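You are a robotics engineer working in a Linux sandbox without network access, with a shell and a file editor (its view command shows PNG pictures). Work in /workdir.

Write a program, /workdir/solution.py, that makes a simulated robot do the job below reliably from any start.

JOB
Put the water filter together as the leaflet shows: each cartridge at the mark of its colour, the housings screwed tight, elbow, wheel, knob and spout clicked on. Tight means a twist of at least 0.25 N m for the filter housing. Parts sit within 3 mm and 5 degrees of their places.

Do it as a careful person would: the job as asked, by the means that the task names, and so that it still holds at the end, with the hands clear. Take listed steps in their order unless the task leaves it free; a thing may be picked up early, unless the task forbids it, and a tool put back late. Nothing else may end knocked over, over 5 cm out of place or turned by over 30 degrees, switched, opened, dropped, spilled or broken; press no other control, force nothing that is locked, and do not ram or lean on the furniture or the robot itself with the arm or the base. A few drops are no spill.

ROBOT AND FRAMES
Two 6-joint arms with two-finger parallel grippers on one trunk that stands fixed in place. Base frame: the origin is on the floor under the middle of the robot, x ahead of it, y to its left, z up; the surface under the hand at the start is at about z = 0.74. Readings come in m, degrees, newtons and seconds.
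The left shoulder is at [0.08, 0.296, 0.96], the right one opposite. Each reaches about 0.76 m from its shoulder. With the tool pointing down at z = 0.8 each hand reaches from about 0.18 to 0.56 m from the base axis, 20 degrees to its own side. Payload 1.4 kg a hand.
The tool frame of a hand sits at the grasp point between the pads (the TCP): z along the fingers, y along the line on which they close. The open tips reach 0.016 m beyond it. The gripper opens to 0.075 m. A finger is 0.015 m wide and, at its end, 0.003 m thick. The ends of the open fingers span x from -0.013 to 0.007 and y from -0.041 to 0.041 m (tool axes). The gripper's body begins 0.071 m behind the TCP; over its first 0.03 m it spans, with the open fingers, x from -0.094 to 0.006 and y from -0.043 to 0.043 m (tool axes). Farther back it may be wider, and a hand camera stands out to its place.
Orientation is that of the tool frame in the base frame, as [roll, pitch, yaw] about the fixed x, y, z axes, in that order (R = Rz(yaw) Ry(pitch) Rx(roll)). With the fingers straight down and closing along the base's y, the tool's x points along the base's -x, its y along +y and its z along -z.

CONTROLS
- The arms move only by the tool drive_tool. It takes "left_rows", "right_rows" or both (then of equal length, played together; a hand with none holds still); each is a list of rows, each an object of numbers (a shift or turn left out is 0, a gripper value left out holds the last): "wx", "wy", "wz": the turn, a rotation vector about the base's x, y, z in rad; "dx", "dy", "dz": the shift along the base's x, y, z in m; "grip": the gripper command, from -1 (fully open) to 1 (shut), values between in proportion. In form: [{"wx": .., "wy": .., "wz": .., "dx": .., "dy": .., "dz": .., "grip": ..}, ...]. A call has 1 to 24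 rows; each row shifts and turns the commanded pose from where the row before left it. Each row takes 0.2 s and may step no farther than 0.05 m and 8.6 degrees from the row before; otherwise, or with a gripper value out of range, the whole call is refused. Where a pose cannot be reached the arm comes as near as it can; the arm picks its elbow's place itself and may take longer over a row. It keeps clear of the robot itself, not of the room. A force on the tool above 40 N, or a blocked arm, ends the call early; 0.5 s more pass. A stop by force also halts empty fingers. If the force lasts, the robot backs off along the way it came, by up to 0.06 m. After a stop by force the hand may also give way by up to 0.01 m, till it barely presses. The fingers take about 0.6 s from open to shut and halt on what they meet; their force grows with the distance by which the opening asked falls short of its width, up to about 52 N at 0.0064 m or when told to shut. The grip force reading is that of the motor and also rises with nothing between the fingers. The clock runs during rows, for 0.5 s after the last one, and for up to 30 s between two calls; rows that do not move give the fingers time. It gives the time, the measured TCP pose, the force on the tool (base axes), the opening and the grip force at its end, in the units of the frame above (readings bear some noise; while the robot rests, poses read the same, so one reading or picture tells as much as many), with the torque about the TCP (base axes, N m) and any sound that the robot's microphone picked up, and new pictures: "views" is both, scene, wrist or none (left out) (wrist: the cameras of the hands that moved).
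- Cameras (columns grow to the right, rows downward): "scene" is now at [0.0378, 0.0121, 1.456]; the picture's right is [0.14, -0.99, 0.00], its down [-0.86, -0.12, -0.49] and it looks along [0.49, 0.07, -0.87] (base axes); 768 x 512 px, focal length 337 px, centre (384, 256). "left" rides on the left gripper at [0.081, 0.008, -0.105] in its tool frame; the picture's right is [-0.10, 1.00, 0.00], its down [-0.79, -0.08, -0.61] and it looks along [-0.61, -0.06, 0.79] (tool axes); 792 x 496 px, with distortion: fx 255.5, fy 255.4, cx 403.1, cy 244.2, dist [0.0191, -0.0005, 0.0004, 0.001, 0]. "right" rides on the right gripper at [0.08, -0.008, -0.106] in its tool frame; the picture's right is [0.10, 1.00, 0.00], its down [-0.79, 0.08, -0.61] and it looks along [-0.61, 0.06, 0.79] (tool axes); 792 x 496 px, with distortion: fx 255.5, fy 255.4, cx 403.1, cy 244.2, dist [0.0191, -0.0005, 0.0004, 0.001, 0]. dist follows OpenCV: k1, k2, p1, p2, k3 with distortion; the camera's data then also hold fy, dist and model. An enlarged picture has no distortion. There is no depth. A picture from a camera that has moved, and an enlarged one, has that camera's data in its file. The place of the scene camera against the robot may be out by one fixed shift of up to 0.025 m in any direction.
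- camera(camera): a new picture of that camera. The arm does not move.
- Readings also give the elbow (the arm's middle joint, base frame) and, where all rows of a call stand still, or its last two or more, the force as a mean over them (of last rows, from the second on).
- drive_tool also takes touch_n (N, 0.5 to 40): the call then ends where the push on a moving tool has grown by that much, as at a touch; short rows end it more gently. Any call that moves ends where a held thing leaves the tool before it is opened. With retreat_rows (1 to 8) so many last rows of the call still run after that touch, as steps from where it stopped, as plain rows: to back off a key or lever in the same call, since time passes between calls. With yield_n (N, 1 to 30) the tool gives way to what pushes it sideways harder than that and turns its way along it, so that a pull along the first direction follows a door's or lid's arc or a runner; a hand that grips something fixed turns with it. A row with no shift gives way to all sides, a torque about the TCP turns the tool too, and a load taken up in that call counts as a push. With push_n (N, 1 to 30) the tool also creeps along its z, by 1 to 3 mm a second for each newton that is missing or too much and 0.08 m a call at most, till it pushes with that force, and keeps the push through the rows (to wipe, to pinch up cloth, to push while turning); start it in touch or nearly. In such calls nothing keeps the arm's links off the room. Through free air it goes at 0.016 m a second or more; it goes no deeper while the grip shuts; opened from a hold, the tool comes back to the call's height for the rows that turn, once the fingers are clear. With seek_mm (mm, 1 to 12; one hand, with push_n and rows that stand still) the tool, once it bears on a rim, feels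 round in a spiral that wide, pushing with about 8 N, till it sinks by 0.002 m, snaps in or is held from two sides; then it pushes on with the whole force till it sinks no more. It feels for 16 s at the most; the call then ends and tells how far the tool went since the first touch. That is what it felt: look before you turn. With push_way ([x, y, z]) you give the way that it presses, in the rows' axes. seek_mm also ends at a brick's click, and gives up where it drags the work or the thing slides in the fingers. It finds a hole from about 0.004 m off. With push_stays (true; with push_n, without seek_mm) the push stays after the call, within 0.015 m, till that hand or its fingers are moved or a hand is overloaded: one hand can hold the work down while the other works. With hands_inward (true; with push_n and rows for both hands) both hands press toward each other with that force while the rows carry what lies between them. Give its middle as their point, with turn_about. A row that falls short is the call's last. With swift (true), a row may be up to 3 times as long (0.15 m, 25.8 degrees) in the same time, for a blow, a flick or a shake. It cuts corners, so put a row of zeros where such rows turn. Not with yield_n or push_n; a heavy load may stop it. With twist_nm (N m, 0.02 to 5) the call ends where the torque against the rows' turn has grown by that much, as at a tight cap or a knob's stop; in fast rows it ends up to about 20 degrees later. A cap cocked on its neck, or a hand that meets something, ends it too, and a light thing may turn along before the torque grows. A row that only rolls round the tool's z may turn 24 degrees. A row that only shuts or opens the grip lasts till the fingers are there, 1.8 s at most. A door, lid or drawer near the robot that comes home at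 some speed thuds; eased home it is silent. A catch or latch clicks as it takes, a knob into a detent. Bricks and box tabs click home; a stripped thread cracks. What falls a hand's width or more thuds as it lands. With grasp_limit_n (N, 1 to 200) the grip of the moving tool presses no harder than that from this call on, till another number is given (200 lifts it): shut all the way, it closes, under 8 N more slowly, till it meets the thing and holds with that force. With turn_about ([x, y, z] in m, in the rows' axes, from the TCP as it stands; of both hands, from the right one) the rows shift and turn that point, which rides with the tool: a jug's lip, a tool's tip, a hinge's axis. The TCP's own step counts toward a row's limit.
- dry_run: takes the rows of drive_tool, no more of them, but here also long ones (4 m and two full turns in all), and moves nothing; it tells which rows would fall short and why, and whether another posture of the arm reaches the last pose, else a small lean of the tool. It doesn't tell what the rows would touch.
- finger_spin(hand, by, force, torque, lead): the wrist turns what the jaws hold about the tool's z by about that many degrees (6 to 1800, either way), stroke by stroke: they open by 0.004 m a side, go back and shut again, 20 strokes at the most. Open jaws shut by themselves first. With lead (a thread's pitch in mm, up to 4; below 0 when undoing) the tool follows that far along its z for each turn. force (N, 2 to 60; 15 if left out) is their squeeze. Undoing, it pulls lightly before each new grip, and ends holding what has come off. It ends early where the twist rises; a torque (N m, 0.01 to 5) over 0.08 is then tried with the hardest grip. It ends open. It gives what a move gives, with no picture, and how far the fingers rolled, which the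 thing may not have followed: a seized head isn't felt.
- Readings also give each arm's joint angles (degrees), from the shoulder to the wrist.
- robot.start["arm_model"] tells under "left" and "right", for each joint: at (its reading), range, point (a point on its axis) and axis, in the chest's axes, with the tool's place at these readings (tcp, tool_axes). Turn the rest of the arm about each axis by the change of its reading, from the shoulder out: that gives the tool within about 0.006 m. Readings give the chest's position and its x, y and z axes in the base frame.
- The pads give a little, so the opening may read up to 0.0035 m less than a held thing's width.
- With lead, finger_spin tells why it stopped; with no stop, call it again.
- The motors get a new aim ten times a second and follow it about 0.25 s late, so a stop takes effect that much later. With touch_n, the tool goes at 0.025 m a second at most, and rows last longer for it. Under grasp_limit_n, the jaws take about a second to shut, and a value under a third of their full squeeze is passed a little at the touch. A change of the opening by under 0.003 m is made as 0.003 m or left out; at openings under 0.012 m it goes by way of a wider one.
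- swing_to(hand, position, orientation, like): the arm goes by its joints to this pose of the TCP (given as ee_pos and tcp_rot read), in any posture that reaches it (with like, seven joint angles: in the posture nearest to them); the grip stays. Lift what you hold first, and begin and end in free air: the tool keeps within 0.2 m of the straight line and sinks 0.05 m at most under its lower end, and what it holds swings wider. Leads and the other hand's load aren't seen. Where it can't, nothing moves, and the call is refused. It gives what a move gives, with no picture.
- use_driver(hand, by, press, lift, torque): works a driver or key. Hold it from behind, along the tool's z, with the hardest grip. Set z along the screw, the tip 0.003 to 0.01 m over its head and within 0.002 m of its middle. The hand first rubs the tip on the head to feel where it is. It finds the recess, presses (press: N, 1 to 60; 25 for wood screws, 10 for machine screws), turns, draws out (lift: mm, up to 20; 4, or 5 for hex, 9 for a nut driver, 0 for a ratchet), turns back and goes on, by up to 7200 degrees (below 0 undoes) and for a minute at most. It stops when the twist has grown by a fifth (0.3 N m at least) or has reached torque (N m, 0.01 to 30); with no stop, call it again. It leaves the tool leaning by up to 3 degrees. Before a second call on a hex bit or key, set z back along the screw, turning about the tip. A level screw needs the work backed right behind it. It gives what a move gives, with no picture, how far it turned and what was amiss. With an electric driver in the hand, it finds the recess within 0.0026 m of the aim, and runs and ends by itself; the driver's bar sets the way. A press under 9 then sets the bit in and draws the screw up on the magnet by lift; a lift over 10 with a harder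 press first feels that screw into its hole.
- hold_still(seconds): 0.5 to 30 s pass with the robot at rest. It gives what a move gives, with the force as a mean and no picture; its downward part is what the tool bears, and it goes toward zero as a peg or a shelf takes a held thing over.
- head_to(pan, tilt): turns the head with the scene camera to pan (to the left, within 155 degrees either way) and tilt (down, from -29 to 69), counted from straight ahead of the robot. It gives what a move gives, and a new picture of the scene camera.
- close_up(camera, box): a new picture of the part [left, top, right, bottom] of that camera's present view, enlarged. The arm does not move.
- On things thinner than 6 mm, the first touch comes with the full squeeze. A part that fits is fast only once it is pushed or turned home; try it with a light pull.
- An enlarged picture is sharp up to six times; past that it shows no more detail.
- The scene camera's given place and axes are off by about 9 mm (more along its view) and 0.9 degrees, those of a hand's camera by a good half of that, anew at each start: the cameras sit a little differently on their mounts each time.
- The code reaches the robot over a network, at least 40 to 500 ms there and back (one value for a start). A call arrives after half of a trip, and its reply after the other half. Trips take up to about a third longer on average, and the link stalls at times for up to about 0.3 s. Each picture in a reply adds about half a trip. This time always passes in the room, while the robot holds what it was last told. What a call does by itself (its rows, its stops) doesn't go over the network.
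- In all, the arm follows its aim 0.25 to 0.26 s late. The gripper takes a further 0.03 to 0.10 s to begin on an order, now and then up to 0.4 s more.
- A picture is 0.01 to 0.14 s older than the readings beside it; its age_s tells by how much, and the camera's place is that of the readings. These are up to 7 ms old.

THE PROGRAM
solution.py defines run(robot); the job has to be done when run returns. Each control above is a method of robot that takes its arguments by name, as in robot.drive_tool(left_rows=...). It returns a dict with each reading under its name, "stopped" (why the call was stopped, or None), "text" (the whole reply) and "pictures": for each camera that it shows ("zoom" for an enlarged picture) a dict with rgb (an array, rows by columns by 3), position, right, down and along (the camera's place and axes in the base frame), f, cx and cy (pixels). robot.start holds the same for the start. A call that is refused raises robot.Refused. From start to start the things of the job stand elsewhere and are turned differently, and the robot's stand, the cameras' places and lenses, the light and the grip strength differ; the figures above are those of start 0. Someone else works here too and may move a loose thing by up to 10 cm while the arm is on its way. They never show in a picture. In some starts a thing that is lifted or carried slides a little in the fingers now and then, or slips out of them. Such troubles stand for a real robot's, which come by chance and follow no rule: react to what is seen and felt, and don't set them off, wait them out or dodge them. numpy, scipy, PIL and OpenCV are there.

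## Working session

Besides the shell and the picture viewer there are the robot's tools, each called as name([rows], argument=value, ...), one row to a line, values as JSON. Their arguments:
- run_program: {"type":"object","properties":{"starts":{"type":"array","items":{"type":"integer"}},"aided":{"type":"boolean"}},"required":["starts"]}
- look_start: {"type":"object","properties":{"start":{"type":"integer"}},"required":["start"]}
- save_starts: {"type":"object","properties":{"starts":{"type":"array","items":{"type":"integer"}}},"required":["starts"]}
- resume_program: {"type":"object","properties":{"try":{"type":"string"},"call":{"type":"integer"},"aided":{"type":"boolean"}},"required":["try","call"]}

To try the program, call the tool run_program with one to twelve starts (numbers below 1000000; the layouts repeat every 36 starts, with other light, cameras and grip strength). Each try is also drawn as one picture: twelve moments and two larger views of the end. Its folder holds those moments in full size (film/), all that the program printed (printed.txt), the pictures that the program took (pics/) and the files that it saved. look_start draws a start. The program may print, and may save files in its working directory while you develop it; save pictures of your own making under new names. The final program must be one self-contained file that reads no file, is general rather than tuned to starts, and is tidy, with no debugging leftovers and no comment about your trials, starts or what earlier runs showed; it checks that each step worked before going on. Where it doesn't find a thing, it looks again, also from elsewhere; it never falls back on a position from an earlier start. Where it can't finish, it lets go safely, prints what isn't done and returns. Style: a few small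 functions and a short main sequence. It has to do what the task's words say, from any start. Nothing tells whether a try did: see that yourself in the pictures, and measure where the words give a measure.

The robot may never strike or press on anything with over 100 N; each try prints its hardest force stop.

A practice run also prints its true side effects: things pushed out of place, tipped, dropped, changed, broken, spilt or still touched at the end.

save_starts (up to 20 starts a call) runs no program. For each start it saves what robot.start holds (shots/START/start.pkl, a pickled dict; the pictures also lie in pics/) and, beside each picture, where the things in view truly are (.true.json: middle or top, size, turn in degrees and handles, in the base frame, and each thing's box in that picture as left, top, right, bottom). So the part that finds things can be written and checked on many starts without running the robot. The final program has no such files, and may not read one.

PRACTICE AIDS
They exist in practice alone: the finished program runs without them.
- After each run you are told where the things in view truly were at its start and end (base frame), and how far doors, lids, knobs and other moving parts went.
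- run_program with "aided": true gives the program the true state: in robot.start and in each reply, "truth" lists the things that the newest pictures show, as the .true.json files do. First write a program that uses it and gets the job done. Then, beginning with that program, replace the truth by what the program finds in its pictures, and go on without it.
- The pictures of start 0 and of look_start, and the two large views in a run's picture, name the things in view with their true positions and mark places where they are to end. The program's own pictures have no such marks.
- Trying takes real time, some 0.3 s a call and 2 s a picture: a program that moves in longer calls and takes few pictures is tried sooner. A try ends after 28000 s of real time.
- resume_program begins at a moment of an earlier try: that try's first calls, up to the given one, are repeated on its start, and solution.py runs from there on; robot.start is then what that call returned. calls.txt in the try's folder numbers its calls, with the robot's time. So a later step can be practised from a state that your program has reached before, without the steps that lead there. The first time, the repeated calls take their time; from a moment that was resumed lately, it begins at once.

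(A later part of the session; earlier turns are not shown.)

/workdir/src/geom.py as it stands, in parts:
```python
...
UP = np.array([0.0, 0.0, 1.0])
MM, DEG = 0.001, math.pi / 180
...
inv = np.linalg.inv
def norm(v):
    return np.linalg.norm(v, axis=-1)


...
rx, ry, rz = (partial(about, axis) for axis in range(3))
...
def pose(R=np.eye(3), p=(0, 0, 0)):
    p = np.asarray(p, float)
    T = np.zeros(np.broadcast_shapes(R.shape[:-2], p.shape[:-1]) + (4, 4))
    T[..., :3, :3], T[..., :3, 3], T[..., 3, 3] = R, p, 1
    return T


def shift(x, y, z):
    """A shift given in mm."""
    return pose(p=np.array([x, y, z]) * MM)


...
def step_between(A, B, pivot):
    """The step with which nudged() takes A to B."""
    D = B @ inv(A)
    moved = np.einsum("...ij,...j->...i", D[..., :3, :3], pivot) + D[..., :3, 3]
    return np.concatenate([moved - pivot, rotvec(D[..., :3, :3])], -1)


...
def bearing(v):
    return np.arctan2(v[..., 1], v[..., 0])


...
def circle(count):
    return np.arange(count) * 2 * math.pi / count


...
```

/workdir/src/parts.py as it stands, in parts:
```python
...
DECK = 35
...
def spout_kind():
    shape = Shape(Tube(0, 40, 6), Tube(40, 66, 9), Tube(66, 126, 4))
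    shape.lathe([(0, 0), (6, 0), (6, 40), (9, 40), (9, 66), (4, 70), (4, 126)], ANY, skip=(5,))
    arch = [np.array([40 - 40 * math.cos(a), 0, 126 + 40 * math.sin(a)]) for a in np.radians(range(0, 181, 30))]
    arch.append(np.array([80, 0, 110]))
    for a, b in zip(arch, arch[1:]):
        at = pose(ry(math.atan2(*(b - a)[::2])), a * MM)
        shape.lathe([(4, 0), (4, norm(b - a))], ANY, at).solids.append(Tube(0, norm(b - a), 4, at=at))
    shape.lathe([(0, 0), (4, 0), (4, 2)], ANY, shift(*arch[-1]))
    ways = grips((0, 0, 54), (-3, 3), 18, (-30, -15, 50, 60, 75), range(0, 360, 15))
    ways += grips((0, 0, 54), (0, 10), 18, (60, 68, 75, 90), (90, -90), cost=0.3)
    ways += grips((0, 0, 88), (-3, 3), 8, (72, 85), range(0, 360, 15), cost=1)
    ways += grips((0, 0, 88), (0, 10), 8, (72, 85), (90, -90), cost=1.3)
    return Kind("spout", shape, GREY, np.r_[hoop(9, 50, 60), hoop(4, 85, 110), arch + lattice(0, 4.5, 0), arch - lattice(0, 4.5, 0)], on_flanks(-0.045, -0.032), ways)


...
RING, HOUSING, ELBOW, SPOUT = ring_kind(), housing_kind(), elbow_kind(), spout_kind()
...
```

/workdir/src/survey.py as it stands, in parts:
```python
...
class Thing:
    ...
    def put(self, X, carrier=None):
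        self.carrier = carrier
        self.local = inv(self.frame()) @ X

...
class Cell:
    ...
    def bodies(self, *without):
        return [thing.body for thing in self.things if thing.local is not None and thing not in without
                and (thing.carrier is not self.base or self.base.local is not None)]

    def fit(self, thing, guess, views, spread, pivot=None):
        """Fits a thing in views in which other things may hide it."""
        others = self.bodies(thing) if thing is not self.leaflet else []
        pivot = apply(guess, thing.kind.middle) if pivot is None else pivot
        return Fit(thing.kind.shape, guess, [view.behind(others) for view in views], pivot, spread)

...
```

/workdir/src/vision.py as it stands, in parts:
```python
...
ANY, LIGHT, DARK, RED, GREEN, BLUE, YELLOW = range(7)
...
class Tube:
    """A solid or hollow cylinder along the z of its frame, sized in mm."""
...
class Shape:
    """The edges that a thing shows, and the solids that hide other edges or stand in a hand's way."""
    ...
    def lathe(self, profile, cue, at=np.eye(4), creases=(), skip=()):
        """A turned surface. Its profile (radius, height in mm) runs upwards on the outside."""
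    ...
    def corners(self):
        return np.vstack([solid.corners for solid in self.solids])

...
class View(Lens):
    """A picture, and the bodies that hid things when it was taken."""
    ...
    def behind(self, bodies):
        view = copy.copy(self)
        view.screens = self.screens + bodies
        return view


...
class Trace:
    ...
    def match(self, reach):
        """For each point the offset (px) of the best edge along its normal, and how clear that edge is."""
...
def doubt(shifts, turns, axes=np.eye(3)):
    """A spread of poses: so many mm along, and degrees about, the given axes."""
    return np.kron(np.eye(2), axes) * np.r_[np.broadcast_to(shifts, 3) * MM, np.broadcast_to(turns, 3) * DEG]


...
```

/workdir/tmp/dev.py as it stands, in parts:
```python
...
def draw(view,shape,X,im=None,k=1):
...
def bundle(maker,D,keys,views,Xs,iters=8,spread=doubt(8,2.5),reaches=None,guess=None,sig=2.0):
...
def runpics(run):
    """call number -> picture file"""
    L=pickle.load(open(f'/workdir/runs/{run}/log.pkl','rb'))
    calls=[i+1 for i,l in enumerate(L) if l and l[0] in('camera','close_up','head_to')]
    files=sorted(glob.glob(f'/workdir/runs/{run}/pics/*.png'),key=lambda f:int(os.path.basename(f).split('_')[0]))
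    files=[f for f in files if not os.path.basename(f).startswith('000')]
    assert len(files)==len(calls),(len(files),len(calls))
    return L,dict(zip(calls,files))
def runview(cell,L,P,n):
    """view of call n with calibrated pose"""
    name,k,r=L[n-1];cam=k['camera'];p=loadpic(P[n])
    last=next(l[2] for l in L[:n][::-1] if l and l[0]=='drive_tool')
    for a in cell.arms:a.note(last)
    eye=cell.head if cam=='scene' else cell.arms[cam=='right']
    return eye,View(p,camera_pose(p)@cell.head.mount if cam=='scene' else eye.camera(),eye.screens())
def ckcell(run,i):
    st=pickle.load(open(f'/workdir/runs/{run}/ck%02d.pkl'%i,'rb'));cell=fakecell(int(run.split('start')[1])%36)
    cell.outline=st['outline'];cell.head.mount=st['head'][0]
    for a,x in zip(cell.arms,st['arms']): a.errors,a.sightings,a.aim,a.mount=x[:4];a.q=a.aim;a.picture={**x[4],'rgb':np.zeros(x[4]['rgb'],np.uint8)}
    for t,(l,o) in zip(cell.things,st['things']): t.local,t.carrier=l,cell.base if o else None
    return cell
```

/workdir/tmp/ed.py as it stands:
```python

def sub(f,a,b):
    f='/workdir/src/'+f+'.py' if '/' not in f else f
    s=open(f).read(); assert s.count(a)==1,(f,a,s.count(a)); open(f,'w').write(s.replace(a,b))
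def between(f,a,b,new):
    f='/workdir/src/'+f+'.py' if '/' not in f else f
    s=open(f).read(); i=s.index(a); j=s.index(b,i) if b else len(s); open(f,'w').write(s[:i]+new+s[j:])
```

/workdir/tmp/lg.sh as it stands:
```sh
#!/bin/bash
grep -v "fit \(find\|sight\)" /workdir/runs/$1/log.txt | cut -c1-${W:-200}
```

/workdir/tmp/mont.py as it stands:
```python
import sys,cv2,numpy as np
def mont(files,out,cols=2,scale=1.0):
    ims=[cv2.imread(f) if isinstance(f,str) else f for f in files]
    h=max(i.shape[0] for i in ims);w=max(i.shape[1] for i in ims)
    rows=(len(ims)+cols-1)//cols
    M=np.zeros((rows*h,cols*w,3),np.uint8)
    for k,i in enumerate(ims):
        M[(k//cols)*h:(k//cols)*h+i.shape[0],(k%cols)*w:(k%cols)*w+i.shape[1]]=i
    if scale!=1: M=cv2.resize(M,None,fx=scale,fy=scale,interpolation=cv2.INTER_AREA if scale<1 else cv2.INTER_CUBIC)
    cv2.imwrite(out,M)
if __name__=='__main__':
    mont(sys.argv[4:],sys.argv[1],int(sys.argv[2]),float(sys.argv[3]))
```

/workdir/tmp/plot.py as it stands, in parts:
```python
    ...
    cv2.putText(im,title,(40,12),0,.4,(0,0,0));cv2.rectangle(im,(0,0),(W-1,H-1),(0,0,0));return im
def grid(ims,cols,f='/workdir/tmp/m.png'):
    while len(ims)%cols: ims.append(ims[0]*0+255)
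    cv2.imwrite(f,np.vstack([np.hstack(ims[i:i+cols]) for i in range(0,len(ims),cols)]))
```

```bash
cd /workdir && cat > tmp/t61.py <<'E'
exec(open('/workdir/tmp/dev.py').read())
import re
out=[]
SEAT=shift(160,30,DECK)@pose(rz(-math.pi/2))
for s in (216,217,218,219,221,223,224,225):
    run=f'030_start{s}';cell=ckcell(run,12);L,P=runpics(run)
    lines=open(f'/workdir/runs/{run}/log.txt').read().split('STEP 12')[1].split('\n')
    seated=False
    for ln in lines:
        m=re.match(r'\[(\d+) .*fit (look|strayed) spout share ([\d.]+) n (\d+) at \[([^\]]*)\]',ln)
        if not m: continue
        n=int(m[1]);p=np.array(m[5].split(),float)*MM
        if p[2]<0.765 or n not in P or norm(p-(cell.base.X@SEAT)[:3,3])>0.012: continue
        eye,v=runview(cell,L,P,n)
        if s==224 and eye is cell.head and n>1050 or s==221 and n>1160: continue
        fits=[cell.fit(cell.spout,pose(p=p*[1,1,0]+UP*0.775)@pose(cell.base.X[:3,:3])@pose(rz(a))@pose(ry(3*DEG)),[v],doubt((1.5,1.5,1),(2,2,6)),p) for a in circle(24)]
        fits.sort(key=merit,reverse=True);f=fits[0]
        X=inv(cell.base.X@SEAT)@f.X
        print(s,n,eye.name,'old',m[3],'new',[(round(g.share,2),round(bearing((inv(cell.base.X@SEAT)@g.X)[:3,0])/DEG)) for g in fits[:3]],f.count,'lean',(f.X[:3,:3].T@UP)[:2]/DEG,X[:3,3]/MM,flush=True)
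        out.append((s,n,v.picture,v.T,v.screens+cell.bodies(cell.spout),f.X,f.share))
pickle.dump(out,open('/workdir/tmp/spoutviews.pkl','wb'))
E
time python tmp/t61.py
```

```text
216 1152 right old 0.70 new [(0.74, 101), (0.69, -101), (0.66, 106)] 148 lean [-1.82 -0.83] [ 1.   -2.04  0.63]
216 1154 right old 0.72 new [(0.82, 106), (0.79, 106), (0.72, -80)] 159 lean [-1.98 -0.87] [ 1.68 -1.25  0.86]
216 1166 right old 0.73 new [(0.76, -4), (0.75, -3), (0.71, 172)] 142 lean [-2.04 -1.17] [ 1.08 -0.45  0.44]
216 1170 right old 0.57 new [(0.72, -2), (0.66, -87), (0.65, -63)] 161 lean [-3.23 -0.89] [ 0.56 -1.03  1.45]
216 1172 right old 0.64 new [(0.76, -1), (0.7, -3), (0.69, 7)] 125 lean [-2.46 -0.56] [ 0.56 -0.85  1.24]
217 1107 left old 0.89 new [(0.91, 1), (0.91, 1), (0.87, -14)] 143 lean [-1.34 -0.3 ] [2.61 0.08 0.56]
217 1109 left old 0.82 new [(0.84, 1), (0.77, 7), (0.73, -15)] 152 lean [-1.65 -0.26] [ 2.5  -1.63  1.6 ]
218 1169 right old 0.76 new [(0.86, 107), (0.68, -133), (0.68, -133)] 174 lean [-1.76 -0.79] [ 1.57 -3.74  0.84]
218 1171 right old 0.67 new [(0.68, 107), (0.66, -90), (0.65, -90)] 155 lean [-0.49 -0.94] [ 0.74 -3.41  1.74]
218 1182 right old 0.76 new [(0.76, 0), (0.76, 161), (0.73, -2)] 174 lean [-1.31 -2.  ] [-0.16 -2.44  1.61]
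218 1186 right old 0.69 new [(0.74, 1), (0.67, -9), (0.61, -121)] 154 lean [-2.42  0.27] [ 1.92 -2.06  1.64]
218 1188 right old 0.71 new [(0.74, 1), (0.63, 26), (0.63, -74)] 112 lean [-2.41 -0.15] [ 1.78 -1.69  1.03]
219 1086 right old 0.68 new [(0.78, 144), (0.74, 139), (0.69, 162)] 189 lean [-2.91  0.52] [ 1.02 -0.46  1.07]
219 1088 right old 0.78 new [(0.77, 142), (0.77, 139), (0.76, 130)] 182 lean [-2.45 -0.86] [ 0.64 -1.38  2.35]
219 1097 right old 0.56 new [(0.66, 44), (0.6, 66), (0.59, 36)] 210 lean [-1.95  1.45] [ 0.66 -0.81  1.67]
219 1100 right old 0.72 new [(0.85, 37), (0.84, 37), (0.72, 35)] 135 lean [-2.08  0.89] [-0.82 -2.76  0.81]
219 1102 right old 0.80 new [(0.88, -149), (0.87, 31), (0.87, 31)] 97 lean [-1.78 -0.31] [ 0.36 -2.96  0.37]
219 1111 right old 0.71 new [(0.8, 165), (0.76, 167), (0.71, -13)] 115 lean [-2.82  1.81] [-0.69 -0.8   0.68]
219 1114 right old 0.73 new [(0.78, -7), (0.78, -7), (0.73, -9)] 176 lean [-2.02 -1.06] [-1.62 -1.01  0.39]
219 1116 right old 0.79 new [(0.82, -7), (0.81, -7), (0.81, -167)] 153 lean [-1.3 -0.6] [-0.65 -1.62  1.17]
219 1126 right old 0.78 new [(0.81, 8), (0.79, -149), (0.78, 8)] 171 lean [-1.86  0.37] [ 0.71 -2.46  1.06]
219 1130 right old 0.70 new [(0.64, 8), (0.54, 9), (0.51, 8)] 184 lean [-1.86  0.43] [ 2.8  -1.61  0.25]
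219 1132 right old 0.74 new [(0.71, 9), (0.69, 7), (0.68, 8)] 157 lean [-1.12  0.5 ] [ 3.64 -2.04  0.96]
221 1133 right old 0.67 new [(0.68, 62), (0.68, 62), (0.64, -149)] 165 lean [-1.02  1.19] [0.91 2.21 0.97]
221 1135 right old 0.76 new [(0.9, -125), (0.86, 56), (0.86, 56)] 110 lean [-2.58 -0.58] [1.48 1.9  1.16]
221 1145 right old 0.78 new [(0.83, 4), (0.82, 4), (0.77, -2)] 172 lean [-1.59 -0.62] [0.25 0.63 1.95]
221 1154 scene old 0.59 new [(0.68, 4), (0.68, 4), (0.53, 7)] 170 lean [-1.31  0.53] [3.76 3.33 1.11]
223 1033 left old 0.80 new [(0.89, -3), (0.89, -3), (0.83, -17)] 129 lean [-1.52 -1.18] [ 2.01 -0.82  0.82]
223 1035 left old 0.87 new [(0.9, -21), (0.86, -17), (0.84, -20)] 125 lean [-3.31 -1.92] [2.44 0.31 0.9 ]
224 1024 right old 0.59 new [(0.74, 41), (0.73, 41), (0.62, 56)] 169 lean [-1.2  1.8] [ 1.68 -0.54  0.45]
224 1026 right old 0.61 new [(0.78, 41), (0.78, -115), (0.77, -115)] 159 lean [-0.68  2.25] [ 1.54 -0.28  0.76]
224 1043 scene old 0.43 new [(0.86, 38), (0.79, 39), (0.71, 37)] 156 lean [-2.78  0.33] [-1.54 -0.74  0.15]
224 1044 scene old 0.47 new [(0.75, 39), (0.67, 37), (0.53, 36)] 154 lean [-2.19  1.12] [-1.63  0.83  0.12]
224 1049 right old 0.65 new [(0.81, 38), (0.8, 38), (0.69, 59)] 157 lean [-2.35  0.54] [-1.38 -5.41  0.15]
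224 1051 right old 0.63 new [(0.85, 36), (0.82, 36), (0.75, -119)] 149 lean [-1.8   0.81] [-1.33 -5.66  0.76]
224 1071 right old 0.62 new [(0.8, 38), (0.77, 38), (0.68, 64)] 156 lean [-3.47  0.34] [-1.94 -5.85  0.29]
224 1073 right old 0.67 new [(0.78, 36), (0.78, 36), (0.77, -120)] 148 lean [-1.6   0.96] [-1.87 -6.02  0.57]
224 1094 right old 0.62 new [(0.72, -122), (0.7, 36), (0.69, -121)] 121 lean [-2.54 -2.42] [-1.4 -4.1 -0.2]
224 1096 right old 0.59 new [(0.82, 36), (0.77, -116), (0.76, 35)] 164 lean [-2.32  0.38] [-0.09 -5.35  1.7 ]
225 1077 left old 0.72 new [(0.78, -1), (0.77, -17), (0.76, -17)] 124 lean [-3.91  2.07] [ 3.69 -1.79  0.15]
225 1079 left old 0.72 new [(0.76, 2), (0.74, -41), (0.74, -17)] 123 lean [-2.7   1.94] [ 3.78 -1.14  1.27]
225 1090 left old 0.92 new [(0.85, 12), (0.81, -72), (0.8, -3)] 113 lean [-3.01 -0.06] [ 0.93 -1.39  1.7 ]
225 1093 left old 0.85 new [(0.84, 13), (0.83, 13), (0.78, 6)] 125 lean [-1.98  0.3 ] [3.85 0.15 0.69]
225 1095 left old 0.72 new [(0.74, 13), (0.73, -26), (0.7, 3)] 132 lean [-1.09  0.41] [ 3.62 -0.11  0.76]
real	1m22.546s
user	2m40.325s
sys	0m0.368s
```

```bash
cd /workdir && for s in 219 220 225; do echo "== $s"; W=170 tmp/lg.sh 030_start$s | grep -v "   down" | awk '/STEP 12/{f=1} f' | grep -v "fit strayed\|coaxed\|   relaxed" | cut -c1-160 | tail -32; done
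```

```text
== 219
[1102 1920s]   fit look spout share 0.80 n 151 at [ 566.07 -214.26  775.65] step [-0.61  0.48  0.53] [-0.03  0.5  -0.49] sd [0.99 0.62 0.54]
[1105 1926s] gripped spout 8.1 err [0.89 0.52 0.5 ]
[1109 1935s]   fit look_at_base base share 0.92 n 107 at [535.75 -56.61 740.  ] step [-0.05 -0.01 -0.  ] [-0.    0.   -0.02] sd [0.41 0.23 0.1 ]
[1110 1935s]   fit look_at_base base share 0.86 n 95 at [536.49 -57.05 741.21] step [ 0.75 -0.46  1.08] [ 0.06 -0.07  0.02] sd [0.9  0.26 0.54]
[1111 1935s]   fit look spout share 0.71 n 133 at [ 566.58 -216.8   776.79] step [0.28 0.31 0.71] [ 1.44 -1.86 -8.32] sd [0.92 0.42 0.72]
[1111 1935s] measured off [-0.31  0.28  0.71] tilt [  1.81   1.51 -13.13] F [ 0.3  0.3 -1.4] M [ 0.01 -0.01 -0.02] w 16.1
[1111 1935s] swivel -13.155474538523583 right h17 l60 [ 80.   0. 119.] 13.155474538523583
[1114 1942s]   fit look spout share 0.73 n 172 at [ 567.22 -216.41  775.03] step [ 0.91  0.7  -1.05] [ 0.66 -2.23  5.98] sd [1.06 0.32 0.59]
[1116 1946s]   fit look spout share 0.79 n 143 at [ 566.74 -215.72  775.28] step [-0.48  0.69  0.25] [-0.23  0.31 -0.16] sd [1.18 0.44 0.55]
[1120 1953s] gripped spout 8.1 err [-0.27 -0.85 -0.09]
[1124 1959s]   fit look_at_base base share 0.92 n 165 at [535.77 -56.66 740.  ] step [-0.69  0.4   0.  ] [0.   0.   0.01] sd [0.3  0.15 0.1 ]
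[1125 1959s]   fit look_at_base base share 0.92 n 75 at [535.   -55.27 740.13] step [-0.71  1.37  0.03] [0.02 0.09 0.  ] sd [0.82 0.46 0.58]
[1126 1959s]   fit look spout share 0.78 n 165 at [ 564.8  -215.29  774.35] step [-0.15  0.02 -0.68] [-0.43 -1.49  1.84] sd [0.77 0.48 0.53]
[1126 1959s] measured off [-0.02 -0.15 -0.68] tilt [ 1.47 -0.51  7.66] F [ 0.4  0.  -2.5] M [-0.03 -0.06  0.02] w 16.0
[1126 1959s] press grip right h-97 l-30
[1130 1974s]   fit look spout share 0.70 n 187 at [ 562.99 -215.93  775.25] step [-1.96 -0.63  0.21] [-0.08  0.87 -0.77] sd [0.94 0.39 0.98]
[1132 1977s]   fit look spout share 0.74 n 148 at [ 562.1  -215.22  775.99] step [-0.9   0.71  0.75] [-0.04 -1.45  1.07] sd [0.98 0.69 0.5 ]
[1137 1985s] gripped spout 16.6 err [-0.46  3.4   1.65]
[1138 1985s]   fit look_at_base base share 0.97 n 159 at [535.71 -56.68 740.01] step [ 0.61 -1.42  0.01] [ 0.    0.   -0.04] sd [0.31 0.15 0.1 ]
[1139 1985s]   fit look_at_base base share 0.86 n 59 at [536.18 -55.5  739.79] step [0.96 1.32 0.  ] [-0.09  0.04  0.17] sd [0.16 0.19 0.53]
[1140 1985s]   fit look_in_hand spout share 0.75 n 184 at [ 565.95 -215.77  776.94] step [-0.24  0.51  0.84] [-0.71 -0.82  0.67] sd [0.27 0.26 0.32]
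[1140 1985s]   fit look_in_hand spout share 0.51 n 189 at [ 566.18 -210.69  771.26] step [ 0.51  3.28 -4.83] [ 1.82 -0.27  1.24] sd [0.33 0.34 0.36]
[1142 1991s] press 7.0 off [ 1.81 -1.17 -1.99] tilt [-0.19 -0.48 -0.14] F [-2.5 -0.2  7.7] M [-0.04  0.01  0.02] w 16.6
[1143 1992s] press 8.5 off [ 2.29 -1.88 -2.65] tilt [-0.29 -0.56 -0.18] F [ 1.8 -0.3  7.2] M [ 0.01  0.03 -0.01] w 16.6
[1144 1994s] press 10.0 off [ 2.06 -2.48 -3.08] tilt [-0.39 -0.63  0.07] F [ 1.6 -0.8  8.1] M [-0.02  0.    0.08] w 16.6
[1145 1995s] press 11.5 off [ 2.05 -3.36 -3.92] tilt [-0.71 -0.99  0.05] F [-0.6  1.   9.6] M [ 0.03 -0.04 -0.01] w 16.6
[1146 1996s] press 13.0 off [ 2.06 -3.47 -4.52] tilt [-0.63 -1.    0.1 ] F [ 1.1 -0.5 12.2] M [-0.07 -0.01  0.01] w 16.6
[1147 1997s] press 14.5 off [ 2.42 -3.96 -4.77] tilt [-0.81 -1.06  0.11] F [ 2.2  0.  13.6] M [ 0.   -0.06  0.01] w 16.6
[1148 1998s]   !! drive_tool None {'heard': 'snap'}
[1148 1998s] press 16.0 off [ 1.67 -3.8  -5.91] tilt [-0.92 -1.17 -0.13] F [ 3.  -0.4 14.2] M [-0.08  0.4   0.23] w 16.6
[1149 2001s] relaxed off [ 0.58 -0.57  0.23] tilt [-0.09 -0.41 -0.2 ] F [1.1 0.  0.8] M [-0.05  0.24  0.11] w 16.6
[1158 2019s] cpu 89.632922411
== 220
[1214 1616s] swivel 44.36112798662788 right h56 l75 [ 80.   0. 119.] -44.36112798662788
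[1218 1625s]   fit look spout share 0.77 n 159 at [497.44   7.7  773.62] step [-0.28  2.12  0.12] [-0.76 -1.9  -1.21] sd [1.23 1.57 0.47]
[1220 1628s]   fit look spout share 0.75 n 143 at [497.35   7.08 774.68] step [-0.09 -0.62  1.06] [-1.42  1.6  -2.49] sd [0.73 0.93 0.51]
[1222 1631s] gripped spout 7.8 err [-1.03  0.21  0.27]
[1226 1640s]   fit look_at_base base share 0.77 n 94 at [478.44 165.98 740.01] step [ 1.02 -1.13  0.  ] [ 0.    0.   -0.09] sd [0.58 0.28 0.1 ]
[1227 1640s]   fit look_at_base base share 0.00 n 0 at [478.44 165.98 740.01] step [ 0. -0. -0.] [ 0.  0. -0.] sd [1.3 1.3 1.3]
[1228 1640s]   fit look spout share 0.84 n 161 at [498.81   4.37 776.49] step [ 0.2  -0.08  1.49] [-0.52 -1.47  1.48] sd [0.76 0.27 0.39]
[1228 1640s] measured off [0.06 0.21 1.49] tilt [ 1.51 -0.38 -2.21] F [ 1.4  2.7 -1.2] M [ 0.04 -0.05 -0.02] w 15.8
[1228 1640s] press grip right h54 l75
[1231 1647s]   fit look spout share 0.63 n 145 at [495.46   4.43 776.07] step [-3.15 -0.01  1.07] [-1.86 -1.91  5.15] sd [1.53 2.43 0.62]
[1233 1650s]   fit look spout share 0.71 n 112 at [495.99   4.45 775.99] step [ 0.53  0.02 -0.08] [ 0.11 -0.37 -0.8 ] sd [0.67 1.2  0.66]
[1235 1653s] gripped spout 16.9 err [ 0.56 -0.32 -0.72]
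[1236 1653s]   fit look_at_base base share 0.91 n 117 at [478.41 165.94 740.02] step [-0.03 -0.04  0.  ] [ 0.01  0.   -0.  ] sd [0.36 0.21 0.1 ]
[1237 1653s]   fit look_at_base base share 0.81 n 62 at [476.69 167.49 742.49] step [-1.77  1.47  2.14] [ 0.12 -0.08 -0.  ] sd [0.45 0.88 0.21]
[1238 1653s]   fit look_in_hand spout share 0.69 n 65 at [496.4    4.11 776.47] step [ 0.1  -0.17  0.46] [-0.01 -0.05 -0.01] sd [0.46 0.83 0.83]
[1238 1653s]   fit look_in_hand spout share 0.49 n 74 at [487.05 -10.74 787.31] step [1.75 3.01 7.24] [-19.84  11.78  -1.19] sd [1.63 3.12 1.78]
[1240 1657s] press 7.0 off [ 1.11 -2.5  -3.85] tilt [-0.92 -0.49 -0.47] F [ 0.2 -1.2  7.6] M [-0.06  0.06  0.03] w 16.9
[1241 1658s] press 8.5 off [ 1.64 -2.4  -4.43] tilt [-1.24 -0.55 -0.21] F [-2.8 -1.8  8.6] M [-0.07  0.07 -0.03] w 16.9
[1242 1659s] press 10.0 off [ 1.74 -2.07 -4.93] tilt [-1.01 -0.55 -0.38] F [-2.8 -3.5 12. ] M [-0.1   0.15  0.03] w 16.9
[1243 1660s] press 11.5 off [ 2.45 -1.39 -5.01] tilt [-0.86 -0.51 -0.36] F [-4.9 -3.4 12.4] M [-0.12  0.2  -0.02] w 16.9
[1244 1661s] press 13.0 off [ 3.21 -0.39 -5.31] tilt [-0.81 -0.53 -0.56] F [-6.3 -4.6 13.1] M [-0.1   0.3   0.09] w 16.9
[1245 1662s] press 14.5 off [ 3.69  0.3  -5.41] tilt [-0.74 -0.56 -0.65] F [-7.  -4.2 13.1] M [-0.16  0.36  0.09] w 16.9
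[1246 1662s] press 16.0 off [ 4.12  1.51 -5.82] tilt [-0.56 -0.65 -0.92] F [-9.8 -4.6 16.4] M [-0.13  0.34  0.01] w 16.9
[1247 1663s] press 17.5 off [ 1.46 -0.44 -5.63] tilt [-0.54 -0.55 -0.42] F [-10.   -6.4  16.6] M [-0.16  0.33  0.  ] w 16.9
[1248 1664s] press 19.0 off [ 0.17 -0.73 -5.74] tilt [-0.57 -0.43 -0.23] F [-10.   -8.7  16.5] M [-0.16  0.29  0.01] w 16.9
[1249 1665s] press 20.5 off [-0.69 -1.07 -6.05] tilt [-0.55 -0.45 -0.13] F [-8.9 -9.7 16.7] M [-0.12  0.24 -0.01] w 16.9
[1250 1666s] press 22.0 off [-2.01 -0.49 -6.99] tilt [-0.34 -0.76  0.12] F [-10.7 -11.2  16.8] M [-0.01  0.18 -0.08] w 16.9
[1251 1667s] press 23.5 off [-1.76 -0.94 -7.68] tilt [-0.31 -0.77  0.02] F [-12.6 -11.5  18.8] M [-0.07  0.21  0.02] w 16.9
[1252 1668s]   !! drive_tool None {'heard': 'snap'}
[1252 1668s] press 25.0 off [-2.08 -0.91 -8.38] tilt [-0.18 -0.73 -0.16] F [-13.6 -11.   16.4] M [ 0.41 -0.18 -0.25] w 16.9
[1253 1670s] relaxed off [-1.66  1.44 -2.35] tilt [ 0.44 -0.   -0.13] F [3.  1.4 0.4] M [ 0.17 -0.09  0.13] w 16.9
[1258 1683s] cpu 120.839933776
== 225
[1045 1365s] bring True h44 l88 [0.56 0.28 0.77]
[1047 1366s]   fit look_at_base base share 0.94 n 31 at [547.19 119.93 740.  ] step [-0.22 -0.21  0.  ] [ 0.    0.   -0.21] sd [1.36 0.51 0.1 ]
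[1048 1366s]   fit look_at_base base share 0.00 n 0 at [548.01 120.08 740.  ] step [-0. -0.  0.] [0. 0. 0.] sd [1.3 1.3 1.3]
[1049 1366s]   fit look_in_hand spout share 0.82 n 130 at [560.72 280.22 810.88] step [-0.1  -0.12 -0.25] [-0.01 -0.   -0.2 ] sd [0.43 0.54 0.27]
[1049 1366s]   fit look_in_hand spout share 0.84 n 130 at [559.79 279.12 810.6 ] step [-0.56 -0.69 -0.5 ] [-0.36  0.3  -0.18] sd [0.5  0.69 0.24]
[1070 1396s] swivel -29.99999405538689 left h-16 l60 [ 0.  0. 54.] 29.99999405538689
[1077 1416s]   fit look spout share 0.72 n 136 at [565.95 279.08 775.73] step [ 2.74 -3.08  0.73] [1.6  0.55 6.53] sd [2.08 0.79 0.65]
[1079 1418s]   fit look spout share 0.72 n 130 at [566.37 280.04 775.75] step [0.42 0.96 0.03] [1.55 4.04 1.64] sd [1.34 0.43 0.34]
[1084 1424s] gripped spout 16.5 err [-0.44  0.14 -0.21]
[1088 1431s]   fit look_at_base base share 0.95 n 39 at [546.73 119.87 740.  ] step [-1.1  -0.22 -0.  ] [ 0.    0.   -0.06] sd [0.62 0.56 0.1 ]
[1089 1431s]   fit look_at_base base share 0.86 n 101 at [547.87 118.44 739.93] step [-0.18 -1.68  0.15] [ 0.06 -0.23 -0.04] sd [0.87 0.31 0.4 ]
[1090 1431s]   fit look spout share 0.92 n 112 at [563.17 280.38 776.88] step [ 0.14 -0.09  1.73] [0.28 2.85 0.31] sd [0.9  0.39 0.34]
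[1090 1431s] measured off [-0.04 -0.17  1.73] tilt [2.85 0.32 8.41] F [ 0.5 -0.3 -0.4] M [-0.02 -0.01 -0.03] w 26.7
[1090 1431s] press grip left h-8 l60
[1093 1435s]   fit look spout share 0.85 n 123 at [566.91 281.1  775.45] step [3.89 0.62 0.3 ] [0.12 1.9  0.3 ] sd [2.53 0.48 0.81]
[1095 1437s]   fit look spout share 0.72 n 129 at [566.89 281.21 775.41] step [-0.03  0.11 -0.04] [ 0.37 -0.21  0.03] sd [1.35 0.36 0.46]
[1098 1441s] gripped spout 16.799999999999997 err [-0.33 -0.34 -0.22]
[1099 1441s]   fit look_at_base base share 0.91 n 55 at [546.77 120.04 740.  ] step [-0.98  1.59  0.  ] [-0.    0.   -0.04] sd [0.49 0.35 0.1 ]
[1100 1441s]   fit look_at_base base share 0.85 n 105 at [546.59 118.62 740.29] step [-0.24 -1.46  0.5 ] [ 0.06 -0.09  0.  ] sd [0.94 0.24 0.17]
[1101 1441s]   fit look_in_hand spout share 0.58 n 93 at [566.69 279.91 775.87] step [0.01 0.23 0.45] [-1.24  0.17  0.5 ] sd [0.96 0.26 0.42]
[1101 1441s]   fit look_in_hand spout share 0.69 n 99 at [555.22 283.   779.11] step [ 0.36 -0.21  1.98] [ 2.35 12.8  -1.  ] sd [2.58 0.51 0.57]
[1103 1447s] press 7.0 off [1.54 0.46 1.07] tilt [ 0.18 -0.44  0.46] F [0.3 0.2 7.9] M [0.09 0.19 0.02] w 16.5
[1104 1448s] press 8.5 off [ 0.14 -0.18 -0.07] tilt [-0.03 -0.37  0.37] F [-2.9  1.4 10.3] M [ 0.12  0.17 -0.02] w 16.5
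[1105 1449s] press 10.0 off [ 0.74  0.07 -0.17] tilt [-0.01 -0.53  0.35] F [-2.6  0.4 10.5] M [0.04 0.15 0.03] w 16.5
[1106 1450s] press 11.5 off [ 3.07  0.46 -0.21] tilt [-0.2  -0.62  0.64] F [-4.1 -1.1 12. ] M [0.03 0.24 0.03] w 16.5
[1107 1450s] press 13.0 off [ 3.5   0.31 -1.13] tilt [ 0.02 -0.75  0.82] F [-6.1  0.5 13.1] M [-0.02  0.16  0.01] w 16.5
[1108 1451s] press 14.5 off [ 2.87 -0.58 -0.63] tilt [-0.06 -0.86  0.61] F [-5.8 -0.9 12.5] M [-0.03  0.22  0.02] w 16.8
[1109 1452s] press 16.0 off [ 4.09 -0.95 -0.81] tilt [-0.15 -0.97  0.69] F [-4.6 -1.4 13.4] M [-0.05  0.21  0.04] w 16.8
[1110 1453s]   !! drive_tool None {'heard': 'snap'}
[1110 1453s] press 17.5 off [ 4.38 -2.41 -1.77] tilt [-0.23 -1.1   0.78] F [-3.9 -2.4 13.8] M [-0.16  0.14 -0.11] w 16.8
[1111 1455s] relaxed off [ 2.01 -4.12  1.27] tilt [-0.87 -0.83  0.22] F [ 6.5 -1.3  0.5] M [-0.01 -0.1   0.01] w 16.8
[1116 1466s] cpu 82.986563719
```

```bash
cd /workdir && cat > tmp/t62.py <<'E'
exec(open('/workdir/tmp/dev.py').read())
V=pickle.load(open('/workdir/tmp/spoutviews.pkl','rb'))
bad={(219,1102),(219,1111),(221,1135),(224,1094),(223,1035),(219,1097)}
V=[v for v in V if (v[0],v[1]) not in bad]
views=[View(v[2],v[3],v[4]) for v in V];Xs=[v[5] for v in V]
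def maker(D):
    shape = Shape(Tube(0, 40, 6), Tube(40, 66, 9), Tube(66, 126, 4))
    shape.lathe([(0, 0), (D['r0'], 0), (D['r0'], D['z0']), (D['r1'], D['z0']), (D['r1'], D['z1']), (D['r'], 70), (D['r'], D['zc'])], ANY, skip=(5,))
    R=D['R']
    arch = [np.array([R - R * math.cos(a), 0, D['zc'] + D['H'] * math.sin(a)]) for a in np.radians(np.linspace(0, 180, N+1))]
    arch.append(np.array([2*R+D['dx'], 0, D['ze']]))
    for a, b in zip(arch, arch[1:]):
        at = pose(ry(math.atan2(*(b - a)[::2])), a * MM)
        shape.lathe([(D['r'], 0), (D['r'], norm(b - a))], ANY, at).solids.append(Tube(0, norm(b - a), D['r'], at=at))
    shape.lathe([(0, 0), (D['r'], 0), (D['r'], 2)], ANY, shift(*arch[-1]))
    return shape
D0=dict(r0=6,z0=40,r1=9,z1=66,r=4,zc=126,R=40,H=40,dx=0,ze=110)
for N in (6,8,10):
    print(N)
    D,X2=bundle(maker,D0,['r0','r1','z1','r','zc','R','H','dx','ze'],views,Xs,iters=7,spread=doubt(3,2),reaches=[5,4,3,3,2,2,2])
    S=maker(D)
    mont([draw(views[i],S,X2[i]) for i in (3,10,12,18,22,26)],f'/workdir/tmp/m{N}.png',3,0.8)
E
time python tmp/t62.py
```

```text
6
share [0.54 0.71 0.73 0.63 0.67 0.84 0.76 0.77 0.75 0.67 0.67 0.65 0.56 0.6  0.7  0.62 0.71 0.73 0.52 0.48 0.64 0.77 0.53 0.87 0.54 0.7  0.7  0.7  0.71 0.73 0.7  0.67 0.73 0.61 0.68 0.75 0.71 0.57]
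r0=6.03(0.03), r1=8.97(0.03), z1=66.23(0.13), r=4.11(0.01), zc=126.35(0.24), R=39.96(0.09), H=39.15(0.23), dx=0.02(0.11), ze=110.84(0.21)
8
share [0.51 0.7  0.7  0.72 0.69 0.87 0.76 0.79 0.78 0.66 0.77 0.67 0.72 0.65 0.71 0.64 0.78 0.76 0.56 0.4  0.64 0.77 0.55 0.88 0.54 0.69 0.75 0.76 0.69 0.73 0.72 0.77 0.81 0.6  0.65 0.76 0.66 0.59]
r0=6.03(0.03), r1=8.96(0.03), z1=66.30(0.14), r=4.11(0.01), zc=125.45(0.26), R=39.95(0.09), H=39.71(0.23), dx=0.19(0.10), ze=111.13(0.21)
10
share [0.49 0.71 0.69 0.69 0.63 0.83 0.77 0.77 0.79 0.65 0.72 0.67 0.6  0.64 0.65 0.63 0.78 0.75 0.43 0.36 0.65 0.8  0.54 0.86 0.56 0.69 0.7  0.71 0.67 0.71 0.65 0.73 0.81 0.6  0.66 0.78 0.61 0.56]
r0=6.03(0.03), r1=8.96(0.03), z1=66.29(0.14), r=4.12(0.01), zc=125.26(0.26), R=39.88(0.09), H=39.76(0.24), dx=0.27(0.11), ze=110.98(0.22)
real	1m3.208s
user	1m1.665s
sys	0m0.283s
```

View /workdir/tmp/m8.png

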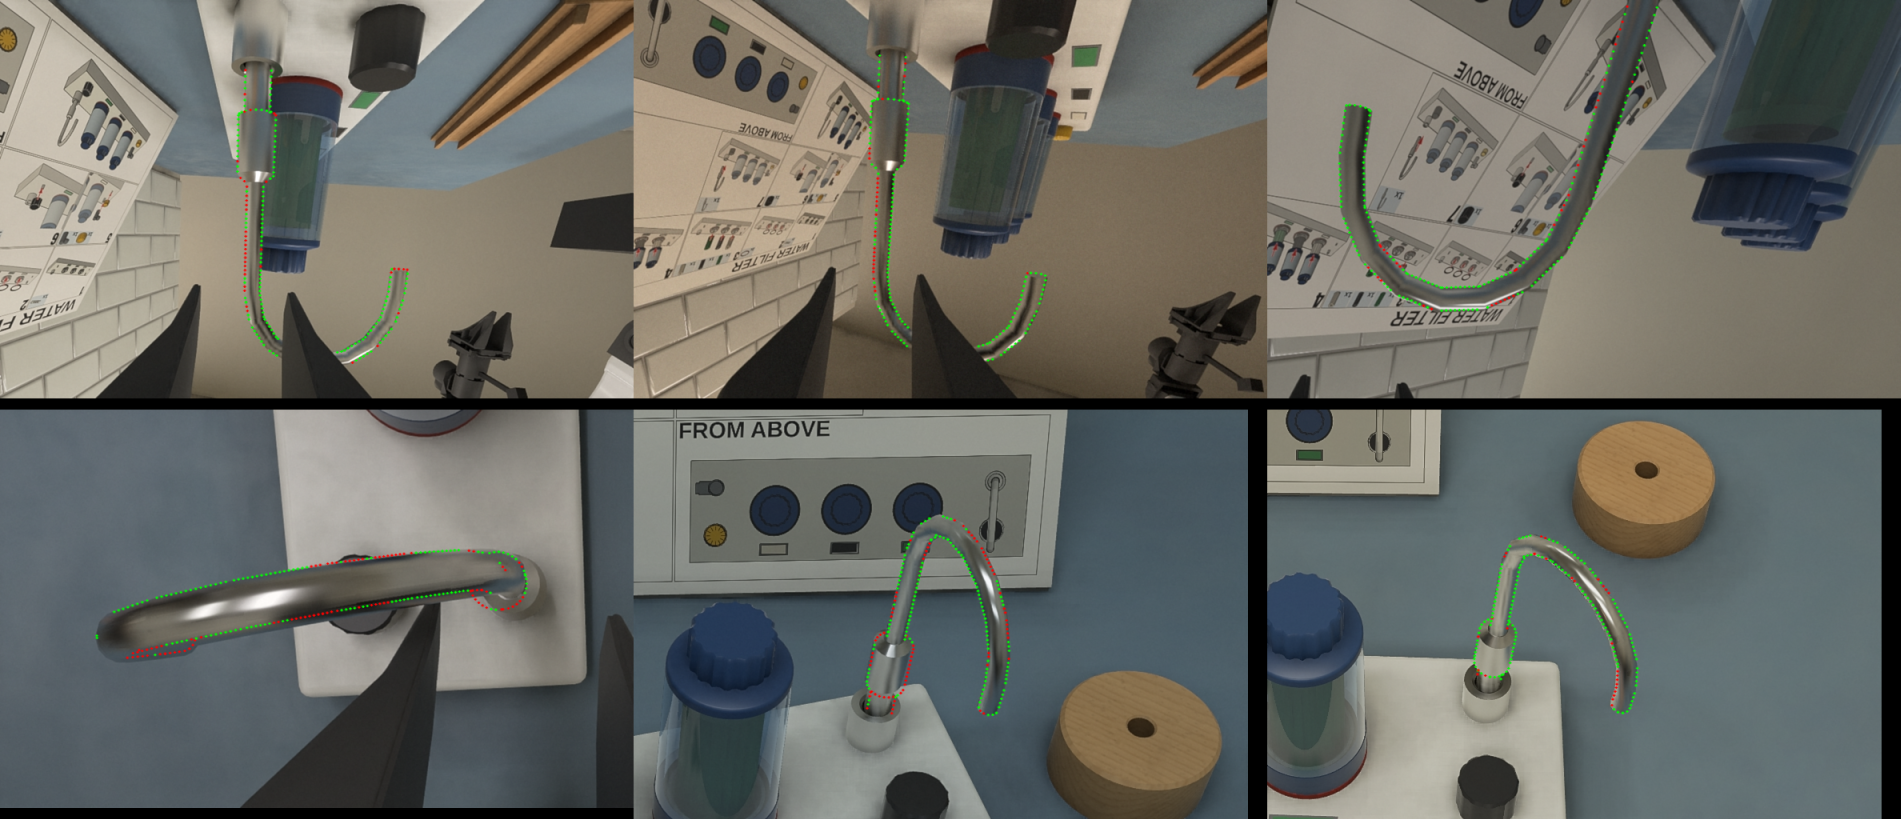

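```bash
cd /workdir && python - <<'E'
exec(open('tmp/ed.py').read())
sub('parts','''    arch = [np.array([40 - 40 * math.cos(a), 0, 126 + 40 * math.sin(a)]) for a in np.radians(range(0, 181, 30))]
    arch.append(np.array([80, 0, 110]))
''','''    arch = [*((40, 0, 125.7) - 40 * ry(circle(16)[:9])[..., 0]), np.array([80, 0, 111])]
''')
E
cat > tmp/t63.py <<'E'
exec(open('/workdir/tmp/dev.py').read())
SEAT=shift(160,30,DECK)@pose(rz(-math.pi/2))
print(SPOUT.corners.max(0))
ims=[]
for s,true in ((216,0),(217,1),(218,-2),(219,-1),(220,-5),(222,-1),(223,-1),(225,4)):
    run=f'030_start{s}';cell=ckcell(run,12);L,P=runpics(run)
    n=max(P);eye,v=runview(cell,L,P,n)
    f=cell.fit(cell.base,cell.base.X,[v],doubt((6,6,0.1),(0.05,0.05,2)));cell.base.put(f.X)
    X=cell.base.X@SEAT
    fits=[cell.fit(cell.spout,X@pose(rz(a*DEG)),[v],doubt((1.5,1.5,1),(1,1,3)),X[:3,3]) for a in range(-18,19,6)]
    fits.sort(key=merit,reverse=True)
    print(s,true,[(round(g.share,2),g.count,round(bearing((inv(X)@g.X)[:3,0])/DEG,1)) for g in fits[:5]],'sd %.2f'%(np.sqrt(fits[0].covariance[5,5])/DEG),step_between(X,fits[0].X,X[:3,3])/np.repeat((MM,DEG),3))
    ims.append(draw(v.behind(cell.bodies(cell.spout)),SPOUT.shape,fits[0].X))
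mont(ims,'/workdir/tmp/m.png',3,0.8)
E
python tmp/t63.py
```

```text
[0.08 0.01 0.17]
216 0 [(0.92, 83, np.float64(-0.8)), (0.92, 83, np.float64(-0.4)), (0.92, 83, np.float64(-0.1)), (0.75, 83, np.float64(-1.6)), (0.65, 69, np.float64(9.5))] sd 0.51 [-0.05 -0.33 -0.03 -0.04  0.23 -0.82]
217 1 [(0.87, 85, np.float64(0.4)), (0.83, 84, np.float64(1.5)), (0.81, 84, np.float64(-1.3)), (0.81, 84, np.float64(2.1)), (0.65, 85, np.float64(-4.9))] sd 0.73 [ 0.11 -0.21 -0.03  0.18 -0.06  0.44]
218 -2 [(0.73, 73, np.float64(-8.2)), (0.72, 68, np.float64(-1.1)), (0.7, 70, np.float64(-6.3)), (0.67, 70, np.float64(0.2)), (0.62, 73, np.float64(-9.6))] sd 0.71 [ 0.05 -0.29  0.02  0.33  0.02 -8.22]
219 -1 [(0.83, 81, np.float64(0.2)), (0.8, 81, np.float64(0.9)), (0.78, 81, np.float64(-1.6)), (0.76, 71, np.float64(-23.0)), (0.75, 81, np.float64(-2.8))] sd 0.65 [ 0.02 -0.07  0.01 -0.34  0.11  0.19]
220 -5 [(0.79, 73, np.float64(-4.6)), (0.74, 74, np.float64(-4.9)), (0.73, 70, np.float64(-3.9)), (0.71, 69, np.float64(-3.0)), (0.68, 75, np.float64(-5.6))] sd 0.47 [-0.02 -0.01 -0.02  0.19  0.18 -4.63]
222 -1 [(0.82, 83, np.float64(0.3)), (0.77, 83, np.float64(-0.1)), (0.7, 84, np.float64(-2.2)), (0.68, 82, np.float64(2.9)), (0.62, 84, np.float64(-4.6))] sd 0.59 [0.04 0.21 0.06 0.47 0.1  0.32]
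223 -1 [(0.93, 82, np.float64(-0.7)), (0.9, 82, np.float64(-1.5)), (0.9, 82, np.float64(-1.2)), (0.86, 83, np.float64(-1.8)), (0.69, 77, np.float64(10.5))] sd 0.53 [ 0.2  -0.    0.14 -0.1   0.09 -0.74]
225 4 [(0.91, 82, np.float64(3.6)), (0.89, 82, np.float64(4.3)), (0.83, 82, np.float64(1.1)), (0.82, 82, np.float64(5.8)), (0.7, 83, np.float64(-14.3))] sd 0.73 [-0.04 -0.31 -0.12 -0.01 -0.14  3.59]
```

```bash
cd /workdir && python - <<'E'
import cv2
m=cv2.imread('tmp/m.png');print(m.shape)
cv2.imwrite('tmp/m2.png',cv2.resize(m[0:410,1230:1850],None,fx=2,fy=2,interpolation=cv2.INTER_CUBIC))
E
```

```text
(1229, 1843, 3)
```

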